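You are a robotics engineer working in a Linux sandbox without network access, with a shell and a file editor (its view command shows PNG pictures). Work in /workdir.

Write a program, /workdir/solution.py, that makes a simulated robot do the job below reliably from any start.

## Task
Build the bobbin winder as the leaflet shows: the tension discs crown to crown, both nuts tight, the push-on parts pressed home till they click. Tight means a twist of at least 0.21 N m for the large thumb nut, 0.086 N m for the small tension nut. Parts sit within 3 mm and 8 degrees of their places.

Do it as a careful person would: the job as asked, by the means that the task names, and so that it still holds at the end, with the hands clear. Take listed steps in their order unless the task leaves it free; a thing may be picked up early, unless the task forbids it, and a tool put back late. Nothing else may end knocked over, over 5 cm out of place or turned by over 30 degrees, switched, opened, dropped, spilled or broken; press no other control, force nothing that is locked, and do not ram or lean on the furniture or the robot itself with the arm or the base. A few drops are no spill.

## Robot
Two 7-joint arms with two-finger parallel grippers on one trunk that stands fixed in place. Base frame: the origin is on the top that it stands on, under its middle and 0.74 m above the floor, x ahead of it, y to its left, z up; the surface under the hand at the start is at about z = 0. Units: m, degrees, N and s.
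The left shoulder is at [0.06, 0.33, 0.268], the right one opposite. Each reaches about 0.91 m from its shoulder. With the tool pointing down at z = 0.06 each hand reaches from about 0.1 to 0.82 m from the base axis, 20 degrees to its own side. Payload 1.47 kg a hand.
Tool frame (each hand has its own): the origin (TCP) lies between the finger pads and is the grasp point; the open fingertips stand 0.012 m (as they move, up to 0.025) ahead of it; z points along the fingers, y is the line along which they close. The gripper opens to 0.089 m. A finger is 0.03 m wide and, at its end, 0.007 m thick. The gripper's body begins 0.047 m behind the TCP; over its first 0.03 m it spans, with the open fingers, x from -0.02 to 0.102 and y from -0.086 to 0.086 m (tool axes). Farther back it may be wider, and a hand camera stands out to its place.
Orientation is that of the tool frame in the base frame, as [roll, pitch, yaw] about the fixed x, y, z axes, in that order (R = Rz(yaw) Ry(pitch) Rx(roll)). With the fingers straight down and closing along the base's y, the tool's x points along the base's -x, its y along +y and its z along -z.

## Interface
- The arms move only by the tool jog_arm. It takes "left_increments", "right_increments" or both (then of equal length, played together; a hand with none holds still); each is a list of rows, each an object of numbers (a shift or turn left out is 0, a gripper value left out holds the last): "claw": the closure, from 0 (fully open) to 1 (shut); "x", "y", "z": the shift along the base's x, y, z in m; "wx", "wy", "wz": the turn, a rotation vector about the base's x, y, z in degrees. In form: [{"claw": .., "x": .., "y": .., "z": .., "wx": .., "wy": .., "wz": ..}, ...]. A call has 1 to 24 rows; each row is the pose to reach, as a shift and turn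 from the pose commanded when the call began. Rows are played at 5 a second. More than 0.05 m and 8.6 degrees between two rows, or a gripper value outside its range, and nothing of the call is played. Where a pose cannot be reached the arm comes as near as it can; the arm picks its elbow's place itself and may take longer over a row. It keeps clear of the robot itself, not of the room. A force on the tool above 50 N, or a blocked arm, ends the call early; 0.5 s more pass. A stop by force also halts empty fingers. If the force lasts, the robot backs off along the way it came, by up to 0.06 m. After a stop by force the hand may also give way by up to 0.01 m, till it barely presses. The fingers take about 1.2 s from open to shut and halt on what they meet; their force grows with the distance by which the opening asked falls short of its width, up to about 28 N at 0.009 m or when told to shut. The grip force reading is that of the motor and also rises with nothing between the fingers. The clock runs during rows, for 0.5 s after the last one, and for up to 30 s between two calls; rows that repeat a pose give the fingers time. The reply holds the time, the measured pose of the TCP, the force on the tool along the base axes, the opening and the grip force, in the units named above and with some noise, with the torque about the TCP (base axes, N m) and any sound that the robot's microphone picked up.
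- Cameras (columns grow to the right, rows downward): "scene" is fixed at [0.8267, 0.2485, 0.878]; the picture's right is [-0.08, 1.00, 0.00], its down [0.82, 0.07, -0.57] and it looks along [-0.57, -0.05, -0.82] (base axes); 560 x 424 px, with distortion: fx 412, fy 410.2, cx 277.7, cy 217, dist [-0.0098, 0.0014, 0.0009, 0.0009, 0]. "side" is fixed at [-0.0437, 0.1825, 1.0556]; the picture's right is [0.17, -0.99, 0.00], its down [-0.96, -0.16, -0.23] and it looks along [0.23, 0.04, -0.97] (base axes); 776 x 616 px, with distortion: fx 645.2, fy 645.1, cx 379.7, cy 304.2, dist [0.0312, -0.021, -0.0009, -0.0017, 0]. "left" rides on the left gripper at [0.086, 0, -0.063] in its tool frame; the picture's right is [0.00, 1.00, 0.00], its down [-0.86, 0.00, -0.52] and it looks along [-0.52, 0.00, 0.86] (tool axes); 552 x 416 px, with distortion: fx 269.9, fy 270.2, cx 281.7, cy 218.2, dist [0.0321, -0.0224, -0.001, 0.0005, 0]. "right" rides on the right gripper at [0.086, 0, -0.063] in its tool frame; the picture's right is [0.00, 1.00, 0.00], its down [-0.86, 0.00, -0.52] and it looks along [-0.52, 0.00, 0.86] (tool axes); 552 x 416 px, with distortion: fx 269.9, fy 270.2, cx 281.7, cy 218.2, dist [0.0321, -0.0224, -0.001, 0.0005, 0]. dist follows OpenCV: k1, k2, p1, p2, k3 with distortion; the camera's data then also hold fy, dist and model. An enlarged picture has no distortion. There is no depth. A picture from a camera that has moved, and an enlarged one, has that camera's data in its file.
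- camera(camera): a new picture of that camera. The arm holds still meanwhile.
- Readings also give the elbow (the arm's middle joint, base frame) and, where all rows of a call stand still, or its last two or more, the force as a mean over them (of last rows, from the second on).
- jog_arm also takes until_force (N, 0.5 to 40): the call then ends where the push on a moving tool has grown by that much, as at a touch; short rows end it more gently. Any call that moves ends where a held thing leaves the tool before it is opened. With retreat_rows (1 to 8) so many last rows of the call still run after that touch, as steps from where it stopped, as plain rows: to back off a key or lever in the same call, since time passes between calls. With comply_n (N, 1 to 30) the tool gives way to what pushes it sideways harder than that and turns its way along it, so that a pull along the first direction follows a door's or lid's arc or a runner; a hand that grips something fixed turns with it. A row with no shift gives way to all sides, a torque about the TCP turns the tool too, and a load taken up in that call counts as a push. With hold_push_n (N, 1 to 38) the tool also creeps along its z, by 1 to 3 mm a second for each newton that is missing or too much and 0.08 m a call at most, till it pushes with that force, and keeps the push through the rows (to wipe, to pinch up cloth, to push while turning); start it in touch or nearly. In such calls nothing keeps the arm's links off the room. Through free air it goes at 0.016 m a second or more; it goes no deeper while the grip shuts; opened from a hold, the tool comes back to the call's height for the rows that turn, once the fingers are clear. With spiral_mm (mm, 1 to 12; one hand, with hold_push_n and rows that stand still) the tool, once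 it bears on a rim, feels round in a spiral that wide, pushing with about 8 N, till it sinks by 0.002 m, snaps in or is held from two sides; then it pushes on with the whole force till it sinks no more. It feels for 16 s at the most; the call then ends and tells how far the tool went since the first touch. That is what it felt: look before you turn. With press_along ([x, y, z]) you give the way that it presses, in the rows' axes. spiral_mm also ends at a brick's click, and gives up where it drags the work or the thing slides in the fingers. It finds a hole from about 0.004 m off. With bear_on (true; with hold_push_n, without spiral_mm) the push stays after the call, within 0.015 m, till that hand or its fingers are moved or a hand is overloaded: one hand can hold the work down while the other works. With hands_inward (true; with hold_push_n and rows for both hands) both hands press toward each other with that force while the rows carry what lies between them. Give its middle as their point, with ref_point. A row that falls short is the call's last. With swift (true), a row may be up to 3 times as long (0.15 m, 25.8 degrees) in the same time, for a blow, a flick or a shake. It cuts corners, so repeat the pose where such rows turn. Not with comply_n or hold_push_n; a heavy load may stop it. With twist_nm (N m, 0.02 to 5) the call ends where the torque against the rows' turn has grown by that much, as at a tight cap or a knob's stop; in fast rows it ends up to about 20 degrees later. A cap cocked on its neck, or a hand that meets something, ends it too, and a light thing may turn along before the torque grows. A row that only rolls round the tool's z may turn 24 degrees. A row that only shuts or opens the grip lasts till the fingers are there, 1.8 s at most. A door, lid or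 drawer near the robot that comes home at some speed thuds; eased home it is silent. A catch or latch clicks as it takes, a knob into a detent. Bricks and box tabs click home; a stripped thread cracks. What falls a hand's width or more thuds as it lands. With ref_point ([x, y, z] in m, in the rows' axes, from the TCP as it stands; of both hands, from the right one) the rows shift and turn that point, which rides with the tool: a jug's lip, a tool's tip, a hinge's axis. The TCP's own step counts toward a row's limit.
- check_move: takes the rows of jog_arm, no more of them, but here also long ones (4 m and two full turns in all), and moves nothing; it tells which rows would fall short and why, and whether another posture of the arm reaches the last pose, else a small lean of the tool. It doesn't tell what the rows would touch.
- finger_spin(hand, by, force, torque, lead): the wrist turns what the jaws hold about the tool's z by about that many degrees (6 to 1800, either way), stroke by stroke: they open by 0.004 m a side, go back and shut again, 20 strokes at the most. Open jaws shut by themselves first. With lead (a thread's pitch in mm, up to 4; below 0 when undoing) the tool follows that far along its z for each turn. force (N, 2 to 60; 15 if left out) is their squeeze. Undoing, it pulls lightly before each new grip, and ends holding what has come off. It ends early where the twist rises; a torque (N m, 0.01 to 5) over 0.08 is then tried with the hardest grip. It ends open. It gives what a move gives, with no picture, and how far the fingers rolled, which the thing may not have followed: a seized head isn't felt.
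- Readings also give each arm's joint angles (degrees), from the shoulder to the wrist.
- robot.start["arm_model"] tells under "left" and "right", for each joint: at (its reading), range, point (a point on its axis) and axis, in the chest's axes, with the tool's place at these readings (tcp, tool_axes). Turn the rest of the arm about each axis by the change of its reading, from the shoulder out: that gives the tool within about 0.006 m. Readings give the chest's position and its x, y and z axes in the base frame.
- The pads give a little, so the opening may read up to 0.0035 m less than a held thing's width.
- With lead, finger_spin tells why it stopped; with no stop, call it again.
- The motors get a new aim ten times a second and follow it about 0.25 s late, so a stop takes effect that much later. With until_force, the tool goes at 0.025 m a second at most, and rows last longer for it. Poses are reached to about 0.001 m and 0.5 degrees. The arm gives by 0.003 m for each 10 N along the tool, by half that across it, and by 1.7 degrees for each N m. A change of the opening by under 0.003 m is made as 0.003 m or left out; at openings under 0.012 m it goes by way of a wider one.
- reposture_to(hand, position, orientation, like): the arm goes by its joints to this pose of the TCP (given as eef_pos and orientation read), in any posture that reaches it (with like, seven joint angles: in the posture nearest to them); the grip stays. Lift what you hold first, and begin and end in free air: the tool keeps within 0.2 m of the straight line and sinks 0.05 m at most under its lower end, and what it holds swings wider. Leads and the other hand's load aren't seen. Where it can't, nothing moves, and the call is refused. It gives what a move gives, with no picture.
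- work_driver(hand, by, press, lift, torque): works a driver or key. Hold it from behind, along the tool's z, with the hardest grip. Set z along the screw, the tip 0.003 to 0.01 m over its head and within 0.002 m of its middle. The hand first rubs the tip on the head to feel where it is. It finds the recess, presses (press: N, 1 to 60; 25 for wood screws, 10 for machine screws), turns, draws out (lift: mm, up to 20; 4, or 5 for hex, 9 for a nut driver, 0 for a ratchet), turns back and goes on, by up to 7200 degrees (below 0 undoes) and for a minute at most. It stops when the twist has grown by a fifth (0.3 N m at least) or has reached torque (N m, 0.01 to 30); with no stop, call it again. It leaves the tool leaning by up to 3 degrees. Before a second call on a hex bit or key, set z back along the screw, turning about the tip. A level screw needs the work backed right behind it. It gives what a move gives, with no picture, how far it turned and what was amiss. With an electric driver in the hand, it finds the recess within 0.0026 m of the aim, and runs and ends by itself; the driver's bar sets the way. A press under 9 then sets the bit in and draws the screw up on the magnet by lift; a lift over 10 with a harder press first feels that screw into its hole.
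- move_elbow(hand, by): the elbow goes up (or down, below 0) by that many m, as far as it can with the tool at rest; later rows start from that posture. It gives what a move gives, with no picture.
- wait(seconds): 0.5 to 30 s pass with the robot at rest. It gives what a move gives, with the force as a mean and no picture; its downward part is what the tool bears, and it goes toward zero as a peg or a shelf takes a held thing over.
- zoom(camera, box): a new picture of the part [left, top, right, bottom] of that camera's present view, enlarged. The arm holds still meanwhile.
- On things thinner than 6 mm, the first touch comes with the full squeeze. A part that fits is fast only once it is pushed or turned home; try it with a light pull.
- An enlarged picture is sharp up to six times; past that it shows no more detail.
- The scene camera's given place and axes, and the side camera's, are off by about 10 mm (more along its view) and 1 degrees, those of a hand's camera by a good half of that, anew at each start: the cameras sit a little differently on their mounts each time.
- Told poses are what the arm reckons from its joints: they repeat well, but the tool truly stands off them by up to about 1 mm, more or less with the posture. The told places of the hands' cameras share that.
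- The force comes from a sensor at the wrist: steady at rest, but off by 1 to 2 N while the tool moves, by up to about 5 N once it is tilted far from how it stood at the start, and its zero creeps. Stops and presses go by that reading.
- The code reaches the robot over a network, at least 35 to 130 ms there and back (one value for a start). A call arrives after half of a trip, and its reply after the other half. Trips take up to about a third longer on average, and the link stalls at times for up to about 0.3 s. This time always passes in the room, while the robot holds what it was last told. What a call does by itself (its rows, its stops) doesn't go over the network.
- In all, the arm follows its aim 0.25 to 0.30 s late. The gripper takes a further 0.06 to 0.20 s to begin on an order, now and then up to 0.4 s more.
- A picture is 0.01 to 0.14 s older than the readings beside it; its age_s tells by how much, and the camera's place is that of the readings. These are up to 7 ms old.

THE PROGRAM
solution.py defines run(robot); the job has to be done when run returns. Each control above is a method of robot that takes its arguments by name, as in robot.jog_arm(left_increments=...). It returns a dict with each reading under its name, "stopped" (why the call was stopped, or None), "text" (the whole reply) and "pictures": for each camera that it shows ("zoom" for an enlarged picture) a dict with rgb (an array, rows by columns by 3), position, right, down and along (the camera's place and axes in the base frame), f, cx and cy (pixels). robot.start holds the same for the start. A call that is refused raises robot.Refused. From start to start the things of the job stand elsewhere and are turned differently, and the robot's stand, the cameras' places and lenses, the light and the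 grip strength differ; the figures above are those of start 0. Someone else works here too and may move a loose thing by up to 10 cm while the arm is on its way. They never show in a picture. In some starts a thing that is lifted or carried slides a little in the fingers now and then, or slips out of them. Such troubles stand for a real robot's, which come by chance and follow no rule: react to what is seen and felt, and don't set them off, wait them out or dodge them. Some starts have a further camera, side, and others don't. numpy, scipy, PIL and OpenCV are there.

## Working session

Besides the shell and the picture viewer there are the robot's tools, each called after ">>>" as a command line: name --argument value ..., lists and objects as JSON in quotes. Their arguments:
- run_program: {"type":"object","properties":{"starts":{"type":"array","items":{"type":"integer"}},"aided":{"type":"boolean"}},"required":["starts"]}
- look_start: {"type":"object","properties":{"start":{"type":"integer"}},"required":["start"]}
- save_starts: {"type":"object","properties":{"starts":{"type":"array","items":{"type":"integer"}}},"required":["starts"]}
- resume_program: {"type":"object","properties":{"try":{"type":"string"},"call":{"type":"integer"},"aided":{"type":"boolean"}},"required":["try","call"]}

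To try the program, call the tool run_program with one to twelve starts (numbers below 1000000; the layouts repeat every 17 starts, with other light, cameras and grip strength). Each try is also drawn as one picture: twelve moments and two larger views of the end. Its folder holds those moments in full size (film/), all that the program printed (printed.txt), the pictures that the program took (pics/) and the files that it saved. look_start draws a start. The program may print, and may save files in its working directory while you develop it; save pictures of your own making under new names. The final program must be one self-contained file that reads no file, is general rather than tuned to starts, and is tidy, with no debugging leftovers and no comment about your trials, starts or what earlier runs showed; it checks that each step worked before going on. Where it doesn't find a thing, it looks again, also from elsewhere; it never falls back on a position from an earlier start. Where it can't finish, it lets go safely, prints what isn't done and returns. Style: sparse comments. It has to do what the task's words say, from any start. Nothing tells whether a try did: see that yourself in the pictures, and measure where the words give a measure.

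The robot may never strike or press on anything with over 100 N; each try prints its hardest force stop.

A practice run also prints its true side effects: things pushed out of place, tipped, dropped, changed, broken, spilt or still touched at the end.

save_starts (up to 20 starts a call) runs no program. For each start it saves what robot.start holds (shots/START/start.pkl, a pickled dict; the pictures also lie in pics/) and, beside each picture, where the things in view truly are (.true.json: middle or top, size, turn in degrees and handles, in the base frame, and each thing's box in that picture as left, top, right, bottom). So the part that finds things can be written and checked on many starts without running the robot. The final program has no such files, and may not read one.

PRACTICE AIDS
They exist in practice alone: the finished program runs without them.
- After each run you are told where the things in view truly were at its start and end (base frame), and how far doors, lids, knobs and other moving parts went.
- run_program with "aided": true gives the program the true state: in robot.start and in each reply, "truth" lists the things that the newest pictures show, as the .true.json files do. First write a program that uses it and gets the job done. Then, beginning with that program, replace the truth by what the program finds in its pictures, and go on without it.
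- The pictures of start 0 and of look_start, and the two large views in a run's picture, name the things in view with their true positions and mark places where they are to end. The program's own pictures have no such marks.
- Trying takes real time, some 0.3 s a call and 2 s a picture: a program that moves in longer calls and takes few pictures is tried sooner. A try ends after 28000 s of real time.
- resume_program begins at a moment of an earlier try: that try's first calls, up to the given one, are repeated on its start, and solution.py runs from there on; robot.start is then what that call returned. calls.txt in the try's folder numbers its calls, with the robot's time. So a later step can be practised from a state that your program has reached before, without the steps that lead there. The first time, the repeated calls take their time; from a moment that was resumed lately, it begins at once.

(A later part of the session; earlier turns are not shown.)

```bash
cd /workdir; ls; ls runs 2>/dev/null | tail -5; wc -l src/*; cat src/20_arm.py
```

```text
build.sh
dev
kin0.py
lib0.py
pics
runs
sheet.py
shots
solution.py
src
src_v1
start0
v
058_start118
059_start123
059_start132
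060_start123
060_start132
    90 src/00_head.py
   344 src/10_vision.py
   460 src/20_arm.py
   131 src/30_kit.py
   194 src/40_find.py
   325 src/45_parts.py
   351 src/50_pick.py
   400 src/60_job.py
  2295 total


# ---------------------------------------------------------------- moving

Block = namedtuple('Block', 'pose half rounding')
Option = namedtuple('Option', 'cost hand tag width pose hover joints low_joints')
FULL_OPENING = 89
SELF_CLEARANCE = 18  # about how near the robot lets its parts come to each other
NOTHING = np.zeros((0, 4))
JOINT_STIFFNESS = np.array([790, 1140, 1140, 1540, 450, 550, 220])  # N m a radian

# Spheres round the links of the right arm as it stands straight up: link, x, y, z from its foot, radius.
ARM_SPHERES = np.array([
    [0, 15, 0, 62, 64], [0, 0, 0, 120, 50], [1, 0, 0, 180, 50], [1, 0, 0, 225, 50], [1, 0, -4, 268, 54],
    [2, 0, 76, 268, 50], [2, 0, 80, 320, 46], [2, 0, 76, 378, 48], [2, 0, 0, 380, 50], [2, 0, 0, 445, 46],
    [3, 5, 0, 500, 46], [3, 52, 5, 561, 48], [4, 52, -70, 561, 44], [4, 20, -75, 605, 40],
    [4, -20, -70, 655, 44], [4, -25, 0, 660, 46], [4, -25, 0, 715, 42], [5, -25, 0, 760, 42],
    [5, -25, -35, 800, 38], [5, -25, -65, 850, 34], [5, -25, -62, 904, 42], [6, -25, 0, 904, 42],
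    [6, -65, 0, 905, 42], [6, -101, 0, 890, 44], [6, -101, 0, 950, 42]], float)
ARM_LINK = ARM_SPHERES[:, 0].astype(int)


def cylinder(foot, radius, height):
    return Block(foot @ frame(height / 2 * Z), (0, 0, height / 2), radius)


def box(base, low, high):
    low, high = np.array(low, float), np.array(high, float)
    return Block(base @ frame((low + high) / 2), (high - low) / 2, 0)


MAST = [cylinder(frame(), 50, 45), cylinder(frame(), 38, 92), box(frame(), (-120, -25, 88), (72, 25, 108)),
        cylinder(frame((0, 0, 100), -16.7 * Y), 21, 800), box(frame(), (-330, -110, 820), (-100, 110, 1000))]
BULGE = cylinder(frame((15.5, 0, 20)), 63.5, 80)
FOOT = [cylinder(frame(), 64, 12), BULGE, box(frame(), (-110, -30, 0), (0, 30, 55))]


def distances(blocks, spheres):
    """The gap from each sphere (x, y, z, radius) to the nearest of the blocks."""
    gaps, centres = np.full(spheres.shape[:-1], 150.0), spheres[..., :3].reshape(-1, 3)
    low, high = centres.min(0, initial=1e4) - 150, centres.max(0, initial=-1e4) + 150
    for pose, half, rounding in blocks:
        if norm(np.clip(place_of(pose), low, high) - place_of(pose)) > sum(half) + rounding:
            continue
        local = abs((spheres[..., :3] - place_of(pose)) @ pose[:3, :3]) - half
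        x, y, z = np.moveaxis(local, -1, 0)
        across = np.hypot(np.maximum(x, 0), np.maximum(y, 0)) + np.minimum(np.maximum(x, y), 0) - rounding
        outside = np.hypot(np.maximum(across, 0), np.maximum(z, 0))
        gaps = np.minimum(gaps, outside + np.minimum(np.maximum(across, z), 0))
    return gaps - spheres[..., 3]


def carried(poses, spheres):
    centres = np.einsum('nij,kj->nki', poses[:, :3, :3], spheres[:, :3]) + place_of(poses)[:, None]
    return np.concatenate([centres, np.broadcast_to(spheres[:, 3:], (*centres.shape[:2], 1))], -1)


def sphere_gap(a, b):
    gaps = norm(a[:, :, None, :3] - b[:, None, :, :3]) - a[:, :, None, 3] - b[:, None, :, 3]
    return gaps.min((1, 2))


def finger_spheres(width):
    tip, y = tip_reach(width), width / 2
    half = [(x, y + 3.5, tip - back, 3.5) for x in (-11.5, -4, 4, 11.5) for back in (3.5, 12)]
    half += [(x, y + 6, tip - back, 6) for x in (-9.5, 0, 9.5) for back in (23, 35)]
    half += [(x, y + out, tip - 0.5, 0.5) for x in (-14.5, 14.5) for out in (0.5, 6.5)]
    return np.vstack([half, np.array(half) * [1, -1, 1, 1]])


def palm_spheres(width):
    tip, y = tip_reach(width), width / 2
    half = [(0, y + 10, tip - 43, 12), (0, y + 25, tip - 53, 12), (0, y + 38, tip - 65, 13), (0, 31, -59, 24),
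            (14, 43, -46, 10), (-14, 43, -46, 10), (14, 16, -46, 10), (-14, 16, -46, 10), (0, 24, -90, 32),
            (0, 16, -122, 40)]
    middle = [(0, 0, -59, 24), (0, 0, -160, 44), (-42, 0, -88, 22), (-42, 0, -106, 22), (92, 0, -72, 27),
              (70, 0, -96, 11), (52, 0, -110, 11), (0, -48, -152, 14)]
    return np.vstack([half, np.array(half) * [1, -1, 1, 1], middle])


def length_of(postures):
    """About how far the hand travels through these postures."""
    return (abs(np.diff(postures, axis=0)) @ [600, 600, 450, 450, 250, 250, 110]).sum()


def downward(yaw, tilt=0):
    """Fingers down with the camera toward yaw; a positive tilt lowers the camera."""
    return frame(turn=yaw * Z) @ frame(turn=tilt * Y) @ frame(turn=180 * X)


class Hand:
    """One arm: its kinematics, its latest readings and what is known of its camera."""

    def __init__(self, start, side):
        model = start['arm_model'][side]
        chest = 1000 * np.array(start['chest position'])
        self.side, self.limits = side, np.radians(model['range']) + [0.07, -0.07]
        self.points, self.axes = 1000 * np.array(model['point']) + chest, unit(np.array(model['axis'], float))
        tool = frame(1000 * np.array(model['tcp']) + chest)
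        tool[:3, :3] = Rotation.from_matrix(np.array(model['tool_axes']).T).as_matrix()
        upright = self.links(-np.radians([model['at']]))[0]
        self.tool = upright[7] @ tool
        self.points = np.array([apply(link, point) for link, point in zip(upright, self.points)])
        self.axes = np.array([link[:3, :3] @ axis for link, axis in zip(upright, self.axes)])
        self.foot, self.sense = self.points[0] * [1, 1, 0], np.sign(self.axes[0, 2])
        self.shape = np.c_[ARM_SPHERES[:, 1:4] * [1, self.sense, 1] + self.foot, ARM_SPHERES[:, 4]]
        self.mount, self.plate, self.hover, self.balked = np.eye(4), None, 0, []
        self.empty()
        self.read(start)
        self.aim = self.pose

    def empty(self):
        self.held, self.held_width, self.grip, self.came_from, self.load = None, 0, None, None, NOTHING

    def read(self, reply):
        if self.side + '_eef_pos' in reply:
            self.pose = frame(1000 * np.array(reply[self.side + '_eef_pos']))
            self.pose[:3, :3] = Rotation.from_euler('xyz', reply[self.side + '_orientation'], True).as_matrix()
            self.joints = np.radians(reply[self.side + '_joint angles'])
            self.width = 1000 * reply[self.side + '_width']
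            self.force = np.array(reply[self.side + '_contact_force'])
            self.torque = np.array(reply[self.side + '_ft_torque'])

    def links(self, joints):
        links = np.tile(np.eye(4), (len(joints), 8, 1, 1))
        for j in range(7):
            cross, step = np.cross(np.eye(3), self.axes[j]), links[:, j + 1]
            angle = joints[:, j, None, None]
            step[:, :3, :3] += np.sin(angle) * cross + (1 - np.cos(angle)) * (cross @ cross)
            step[:, :3, 3] = self.points[j] - step[:, :3, :3] @ self.points[j]
            links[:, j + 1] = links[:, j] @ step
        return links

    def tools(self, joints):
        return self.links(joints)[:, 7] @ self.tool

    def spheres(self, joints):
        links = self.links(joints)[:, ARM_LINK]
        centres = np.einsum('nkij,kj->nki', links[..., :3, :3], self.shape[:, :3]) + place_of(links)
        return np.concatenate([centres, np.broadcast_to(self.shape[:, 3:], (*centres.shape[:2], 1))], -1)

    def hinges(self, links, points):
        """Each joint's axis, and how fast it moves a point that rides on the tool."""
        axes = np.einsum('njab,jb->nja', links[:, :7, :3, :3], self.axes)
        pivots = np.einsum('njab,jb->nja', links[:, :7, :3, :3], self.points) + place_of(links[:, :7])
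        return axes, np.cross(axes, points[:, None] - pivots)

    def give(self):
        """How the tool shifts and turns for each newton that pushes it up."""
        (axes,), (speeds,) = self.hinges(self.links(self.joints[None]), place_of(self.pose)[None])
        angles, along = speeds[:, 2] / 1000 / JOINT_STIFFNESS, axis_of(self.pose)
        return np.r_[angles @ speeds + 0.11 * Z + 0.17 * along[2] * along, np.degrees(angles @ axes)]

    def solve(self, poses, joints, swivel=None, rounds=30):
        """Joint angles for the poses, from a first guess, and which of them got there."""
        joints = np.array(joints, float)
        for count in range(rounds):
            links = self.links(joints)
            tools = links[:, 7] @ self.tool
            turn = Rotation.from_matrix(poses[:, :3, :3] @ tools[:, :3, :3].transpose(0, 2, 1)).as_rotvec()
            error = np.c_[place_of(poses - tools) / 300, turn]
            axes, speeds = self.hinges(links, place_of(tools))
            slopes = np.concatenate([speeds / 300, axes], 2)
            step = np.zeros_like(joints)
            if swivel is not None and count < rounds - 6:
                step[:, 2] = 0.7 * (swivel - joints[:, 2])
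            rest = error - np.einsum('nj,njk->nk', step, slopes)
            damped = slopes.transpose(0, 2, 1) @ slopes + 1e-3 * np.eye(6)
            step += (slopes @ np.linalg.solve(damped, rest[..., None]))[..., 0]
            joints += step * np.minimum(1, 0.5 / (abs(step).max(1, keepdims=True) + 1e-9))
            joints[:, :6] = np.clip(joints[:, :6], *self.limits[:6].T)
            joints[:, 6] = (joints[:, 6] + np.pi) % (2 * np.pi) - np.pi
        return joints, (norm(error) < 3e-3) & (abs(joints[:, 6]) < self.limits[6, 1])

    def postures(self, poses, swivel):
        wrist = place_of(poses) - 240 * axis_of(poses) - self.foot
        guess = np.tile([0, -0.2, 0, 1.9, 0, 1.4, 0], (len(poses), 1))
        guess[:, 0] = self.sense * np.arctan2(wrist[:, 1], wrist[:, 0]) - 0.8 * swivel
        guess[:, 2] = swivel
        tools = self.tools(guess)
        guess[:, 6] = np.sign(self.axes[6] @ axis_of(self.tool)) * np.arctan2(
            (poses[:, :3, 0] * tools[:, :3, 1]).sum(1), (poses[:, :3, 0] * tools[:, :3, 0]).sum(1))
        return self.solve(poses, guess, swivel)


class Rig:
    """The robot's controls, with moves planned round the things that are known."""

    def __init__(self, robot):
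        self.robot, self.busy, self.snaps, self.still = robot, None, 0, False
        self.hands = [Hand(robot.start, side) for side in ('left', 'right')]
        feet = [block._replace(pose=moved(block.pose, hand.foot)) for hand in self.hands for block in FOOT]
        self.things = {'bench': [box(frame(), (-2000, -2000, -200), (2000, 2000, 0))], 'mast': MAST, 'feet': feet}
        self.random, self.last_seen = np.random.default_rng(0), {}

    def other(self, hand):
        return self.hands[hand is self.hands[0]]

    def call(self, control, **arguments):
        try:
            reply = getattr(self.robot, control)(**arguments)
        except self.robot.Refused as refusal:
            raise Trouble(f'{control} was refused: {refusal}') from refusal
        self.still = control in ('wait', 'zoom')
        self.snaps += any(line.startswith('heard') and ('snap' in line or 'click' in line)
                          for line in reply['text'].splitlines())
        for hand in self.hands:
            hand.read(reply)
        return reply

    def blocks(self, skip=()):
        return [block for name, blocks in self.things.items() if name not in skip for block in blocks]

    def hand_room(self, poses, width, load=NOTHING, near=(), held=()):
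        """The room round a hand; its fingers may touch the things in near, and all of it those in held."""
        fine = carried(poses, np.vstack([finger_spheres(width), load]))
        return np.minimum(distances(self.blocks((*near, *held)), fine).min(1),
                          distances(self.blocks(held), carried(poses, palm_spheres(width))).min(1))

    def arm_room(self, hand, joints, width, other_joints=None):
        """The room between an arm and the things, and between it and the robot itself."""
        links, other = hand.spheres(joints), self.other(hand)
        palm = carried(hand.tools(joints), np.vstack([palm_spheres(width), finger_spheres(width)[::7], hand.load]))
        outer = np.concatenate([links[:, ARM_LINK >= 5], palm], 1)
        moving = np.concatenate([links[:, ARM_LINK >= 2], palm], 1)
        rest = (other.spheres(other.joints[None])[:, ARM_LINK < 2] if other_joints is None
                else self.body(other, other_joints))
        things = distances(self.blocks(('feet',)), links[:, ARM_LINK >= 2]).min(1) - 10
        return things, np.minimum(sphere_gap(outer, links[:, ARM_LINK <= 2]), sphere_gap(moving, rest))

    def body(self, hand, joints):
        joints = np.atleast_2d(joints)
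        hand_shape = np.vstack([palm_spheres(FULL_OPENING), finger_spheres(FULL_OPENING)[::7]])
        return np.concatenate([hand.spheres(joints), carried(hand.tools(joints), hand_shape)], 1)

    def options(self, hand, poses, width, rise=0, costs=0, near=(), held=()):
        """The poses that a hand can take, coming straight down from rise above them; the best first."""
        poses = np.array(poses).reshape(-1, 4, 4)
        costs, rise = np.broadcast_to(costs, len(poses)), np.broadcast_to(rise, len(poses))
        room, found = np.where(norm(place_of(poses) - hand.foot) < 900, 150.0, 0), []
        for share in np.linspace(0, 1, 1 + int(np.ceil(rise.max(initial=0) / 15))):
            index = np.flatnonzero(room > 0.5)
            level = raised(poses, share * rise)[index]
            room[index] = np.minimum(room[index], self.hand_room(level, width, near=near, held=held))
        index = np.flatnonzero(room > 0.5)
        for swivel in (0, -0.7, 0.7) if len(index) else ():
            hovers = raised(poses, rise)[index]
            high, reached = hand.postures(hovers, swivel)
            low, reached_low = hand.solve(poses[index], high, rounds=8)
            things, robot = np.minimum(self.arm_room(hand, high, width), self.arm_room(hand, low, width))
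            gaps, shunned = np.minimum(things, robot), 1 - np.tanh((robot - SELF_CLEARANCE) / 4)
            strain = np.maximum(abs(low - hand.limits.mean(1)) - np.diff(hand.limits).T / 2 + 0.3, 0).sum(1)
            balked = sum((abs(hovers - pose)[:, :3] < (0.2, 0.2, 0.2, 15)).all((1, 2)) for pose in hand.balked)
            cost = (costs[index] + 4 * np.exp(-room[index] / 4) + 4 * np.exp(-np.maximum(gaps, -20) / 15) + 6 * shunned
                    + 4 * strain + 3 * balked + 0.3 * abs(high - hand.joints).max(1) + 0.4 * abs(swivel)
                    + (norm(place_of(hovers) - hand.foot) / 620) ** 6)
            good = reached & reached_low & (gaps > -8) & (abs(high - low).max(1) < 1)
            found += [Option(cost[k], hand, index[k], width, poses[index[k]], hovers[k], high[k], low[k])
                      for k in np.flatnonzero(good)]
        return sorted(found, key=lambda option: option.cost)

    def route(self, hand, goal):
        """Postures that lead to the goal, as low as the things between allow."""
        def room(joints):
            things, robot = self.arm_room(hand, joints, hand.width, self.other(hand).joints)
            return np.c_[self.hand_room(hand.tools(joints), hand.width, hand.load), things, robot]

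        def free(a, b):
            sweep = np.linspace(a, b, int(length_of([a, b]) / 18) + 2)
            return all((room(part) >= need).all() for part in (sweep[::4], sweep))

        ends = np.array([hand.joints, goal])
        need = np.minimum(room(ends).min(0) - 1.5, [12, 10, SELF_CLEARANCE + 7])
        if free(*ends):
            return [goal]
        poses, trees = hand.tools(ends), [[ends[:1]], [ends[1:]]]
        for lift in (25, 55, 90, 140, 220):
            heights = np.maximum(poses[:, 2, 3].min() + lift - poses[:, 2, 3], 0)
            stops, reached = hand.solve(raised(poses, heights), ends, rounds=12)
            good = [reached[k] and free(ends[k], stops[k]) for k in (0, 1)]
            for k in np.flatnonzero(good):
                trees[k].append(np.array([ends[k], stops[k]]))
            first, last = trees[0][-1], trees[1][-1]
            if any(good) and free(first[-1], last[-1]):
                return [*first[1:], *last[::-1]]
        best, longest = None, np.inf
        for count in range(400):
            first, last = (tree[self.random.integers(len(tree))][-1] for tree in trees)
            share = np.clip(self.random.normal(0.5, [0.3] * 6 + [0.6]), 0, 1)
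            via = first + share * (last - first) + self.random.normal(0, min(0.1 + count / 200, 0.5), 7)
            via = np.clip(via, *hand.limits.T)
            if length_of([ends[0], via, ends[1]]) < longest and free(via, via):
                ways = [sorted((np.vstack([path, via]) for path in tree), key=length_of)[:5] for tree in trees]
                first, last = (next((path for path in paths if free(*path[-2:])), None) for paths in ways)
                for tree, path in zip(trees, (first, last)):
                    tree += [] if path is None else [path]
                if first is not None and last is not None and length_of(first) + length_of(last) < longest:
                    best, longest = [*first[1:], *last[-2::-1]], 0.95 * (length_of(first) + length_of(last))
        return best

    def swing(self, hand, joints, pose=None, halvings=2):
        """Moves the arm by its joints, in shorter legs if need be; where a pose is given, any posture of it will do."""
        start, target = hand.pose, hand.tools(joints[None])[0] if pose is None else pose
        try:
            reply = self.call('reposture_to', hand=hand.side, position=(place_of(target) / 1000).tolist(),
                              orientation=Rotation.from_matrix(target[:3, :3]).as_euler('xyz', True).tolist(),
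                              like=np.degrees(joints).tolist())
        except Trouble:
            return (halvings > 0 and self.swing(hand, (hand.joints + joints) / 2, None, halvings - 1)
                    and self.swing(hand, joints, pose, halvings - 1))
        arrived = not reply['stopped'] and norm(place_of(hand.pose - target)) < 10
        hand.aim = target if arrived else hand.pose
        self.check_hold(hand, reply)
        if reply['stopped']:
            way = unit(place_of(target - start))
            self.things['met'] = [cylinder(frame(place_of(hand.pose) + 60 * way - 40 * Z), 40, 80)]
            self.jog(hand, moved(hand.aim, -min(40, norm(place_of(hand.pose - start))) * way))
            raise Trouble('the arm met something')
        return arrived and (pose is not None or abs(hand.joints - joints).max() < 0.4)

    def travel(self, hand, goal, pose):
        """Takes the arm to a posture through free air, planning anew if a leg fails; tells whether it got there."""
        for _ in range(3):
            stops = self.route(hand, goal)
            if stops is None:
                break
            if all(min(abs(joints - hand.joints).max(), abs(joints - goal).max()) < 0.02 or self.swing(hand, joints)
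                   for joints in stops[:-1]):
                return self.swing(hand, goal, pose)
        return False

    def check_hold(self, hand, reply):
        if hand.held and (hand.width < 0.6 * hand.held_width or 'left the tool' in (reply['stopped'] or '')):
            name, self.last_seen[hand.held] = hand.held, place_of(hand.pose @ hand.grip)
            hand.empty()
            raise Trouble(f'the {name} slipped out of the fingers')

    def make_room(self, hand, postures):
        """Parks the other arm out of the way of these postures; tells whether they are clear."""
        other, busy = self.other(hand), self.body(hand, postures).reshape(1, -1, 4)

        def gap(joints):
            return sphere_gap(self.body(other, joints)[:, 5:], busy)[0]

        if gap(other.joints) < 50:
            poses = [moved(downward(yaw + turn), other.foot + apply(frame(turn=yaw * Z), (reach, 0, height)))
                     for yaw in np.sign(other.foot[1]) * np.arange(-60, 121, 15)
                     for reach, height in ((200, 330), (270, 420), (360, 380)) for turn in range(0, 360, 90)]
            options = [option for option in self.options(other, poses, other.width)[:150]
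                       if gap(option.joints) > gap(other.joints) + 8]
            options.sort(key=lambda option: option.cost + 9 * np.exp(-gap(option.joints) / 50))
            any(self.travel(other, option.joints, option.hover) for option in options[:12:3])
        return gap(other.joints) > 3

    def reach(self, options):
        """Goes to the hover of the best option that works out, sets empty jaws for it, and returns that option."""
        failed = []
        for option in sorted(options, key=lambda option: option.cost):
            hand = option.hand
            alike = sum(2 if abs(option.joints - tried.joints).max() < 0.4
                        else norm(turn_between(option.pose, tried.pose)) < 14 for tried in failed if tried.hand is hand)
            if alike > 1 or len(failed) > 5:
                continue
            if not hand.held and hand.width > option.width + 2:
                self.set_jaws(hand, option.width)
            postures = np.vstack([np.linspace(hand.joints, option.joints, 6), option.low_joints])
            if ((self.make_room(hand, postures) or self.make_room(hand, postures[-2:]))
                    and self.travel(hand, option.joints, option.hover) and self.can_jog(hand, option.pose)):
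                self.busy, hand.hover = hand, option.hover[2, 3]
                if not hand.held and hand.width < option.width - 2:
                    self.set_jaws(hand, option.width)
                return option
            failed.append(option)
            hand.balked.append(option.hover)
        return None

    def rows(self, hand, target, width=None, step=40):
        shift, turn = place_of(target - hand.aim), turn_between(hand.aim, target)
        count = int(np.clip(np.ceil(max(norm(shift) / step, norm(turn) / 8)), 1, 22))
        claw = {} if width is None else {'claw': float(np.clip(1 - width / FULL_OPENING, 0, 1))}
        return [dict(zip(('x', 'y', 'z', 'wx', 'wy', 'wz'), (np.r_[shift / 1000, turn] * k / count).tolist()), **claw)
                for k in range(1, count + 1)]

    def can_jog(self, hand, target):
        if max(norm(place_of(target - hand.pose)), norm(turn_between(hand.pose, target))) < 3:
            return True
        reply = self.robot.check_move(**{hand.side + '_increments': self.rows(hand, target)})
        return 'fall short' not in reply['text']

    def jog(self, hand, target, width=None, step=40, dwell=0, **manner):
        """Moves straight to a target; tells whether something stopped the move."""
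        rows = self.rows(hand, target, width, step)
        reply = self.call('jog_arm', **{hand.side + '_increments': (rows + rows[-1:] * dwell)[:24]}, **manner)
        if reply['stopped']:
            way = unit(place_of(target - hand.aim))
            target = moved(target, way * (way @ place_of(hand.pose - target)))
        slack = 3 + 0.6 * norm(hand.force)
        astray = norm(place_of(hand.pose - target)) > slack or norm(turn_between(hand.pose, target)) > slack
        hand.aim = hand.pose if astray else target
        self.check_hold(hand, reply)
        return bool(reply['stopped'])

    def set_jaws(self, hand, width):
        self.jog(hand, hand.aim, width, dwell=1)

    def withdraw(self, hand):
        """Goes straight up to the height from which the hand came down."""
        if hand.hover > hand.aim[2, 3] + 1:
            self.jog(hand, raised(hand.aim, hand.hover - hand.aim[2, 3]))

    def ease(self, hand, target, home, floor, limit, twist=0, slow_to=0):
        """Works a hand down the axis of `home`, where the thing that it pushes lies when the tool is at the target.

        The steps are short down to the height slow_to and wherever there is a push. They allow for the arm's give and
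        yield to side forces, and a thing that sticks is twisted to and fro. It ends at the height floor, at a snap,
        or stuck under more than limit(height) newtons, and returns the height.
        """
        grip, rest, give, snaps = inverse(target) @ home, hand.force, hand.give(), self.snaps
        drift, before = np.zeros(6), np.inf
        for count in range(70):
            (*astray, height), push = place_of(inverse(home) @ hand.pose @ grip), hand.force - rest
            stuck, before = push[2] > 2 and before - height < 0.6, height
            #L log('   ease h %.2f' % height, 'off', np.array(astray), 'F', push, 'drift', drift[:2], 'rot', turn_between(target, hand.pose), 'w %.1f' % hand.width, 'stuck' * int(stuck))
            if height < floor + 0.3 or self.snaps > snaps or push[2] > limit(height) + 4 * (not stuck):
                break
            drift[:2] = np.clip(drift[:2] + 0.12 * push[:2] - 0.5 * home[:2, :2] @ astray, -3, 3)
            free = push[2] < 2 and slow_to > height > max(floor, 0) + 7
            step = height - max(floor, 0) - 3 if free else min(2 - 0.5 * stuck, height - floor)
            level = place_of(inverse(home) @ hand.aim @ grip)[2] - step
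            pose = home @ frame(level * Z, (stuck and push[2] > 5) * (-1) ** count * twist * Z) @ inverse(grip)
            sag = give * [1, 1, 0, 1, 1, 1] * (max(push[2], 0) + stuck * step / give[2])
            if not free:
                self.jog(hand, shifted(pose, drift - sag), dwell=1)
            elif self.jog(hand, shifted(pose, drift), step=4, until_force=4):
                slow_to = place_of(inverse(home) @ hand.pose @ grip)[2] - 4
        if norm(push) > 3:
            self.jog(hand, shifted(home @ frame(height * Z) @ inverse(grip), drift), step=4)
        return height

    def zoom(self, hand, point, span):
        """A picture, about span mm high, of a point as the hand's camera sees it now."""
        if not self.still:
            self.call('wait', seconds=0.5)
        picture = self.robot.start['pictures'][hand.side]
        size = np.array(np.shape(picture['rgb'])[1::-1])
        local = apply(inverse(hand.pose @ CAMERA @ hand.mount), point)
        depth = max(local[2], 20)
        half = size / 2 * np.clip(span * picture['f'] / depth / size[1], 1 / 6, 0.99)
        middle = np.clip(local[:2] / depth * picture['f'] + (picture['cx'], picture['cy']), half + 1, size - half - 1)
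        corners = np.r_[middle - half, middle + half].round().astype(int)
        reply = self.call('zoom', camera=hand.side, box=corners.tolist())
        return View(reply['pictures']['zoom'], hand.mount, hand.pose, hand.width)

    def in_sight(self, eyes, point, skip=()):
        """The least gap between the lines of sight to a point and the things in the way."""
        rays = np.atleast_2d(np.array(eyes) - point)
        line = np.atleast_2d(point)[:, None] + rays[:, None] * np.linspace(0.1, 0.8, 22)[:, None]
        line = np.concatenate([line, np.zeros((*line.shape[:2], 1))], -1)
        columns = [cylinder(frame(hand.foot), 52, 320) for hand in self.hands]
        return distances(self.blocks(('bench', 'plate', 'board', *skip)) + columns, line).min(1)
```

```bash
cd /workdir; ls -d */ ; find . -maxdepth 2 -name "060*"
```

```text
dev/
pics/
runs/
shots/
src/
src_v1/
start0/
v/
./runs/060_start123
./runs/060_start132
```

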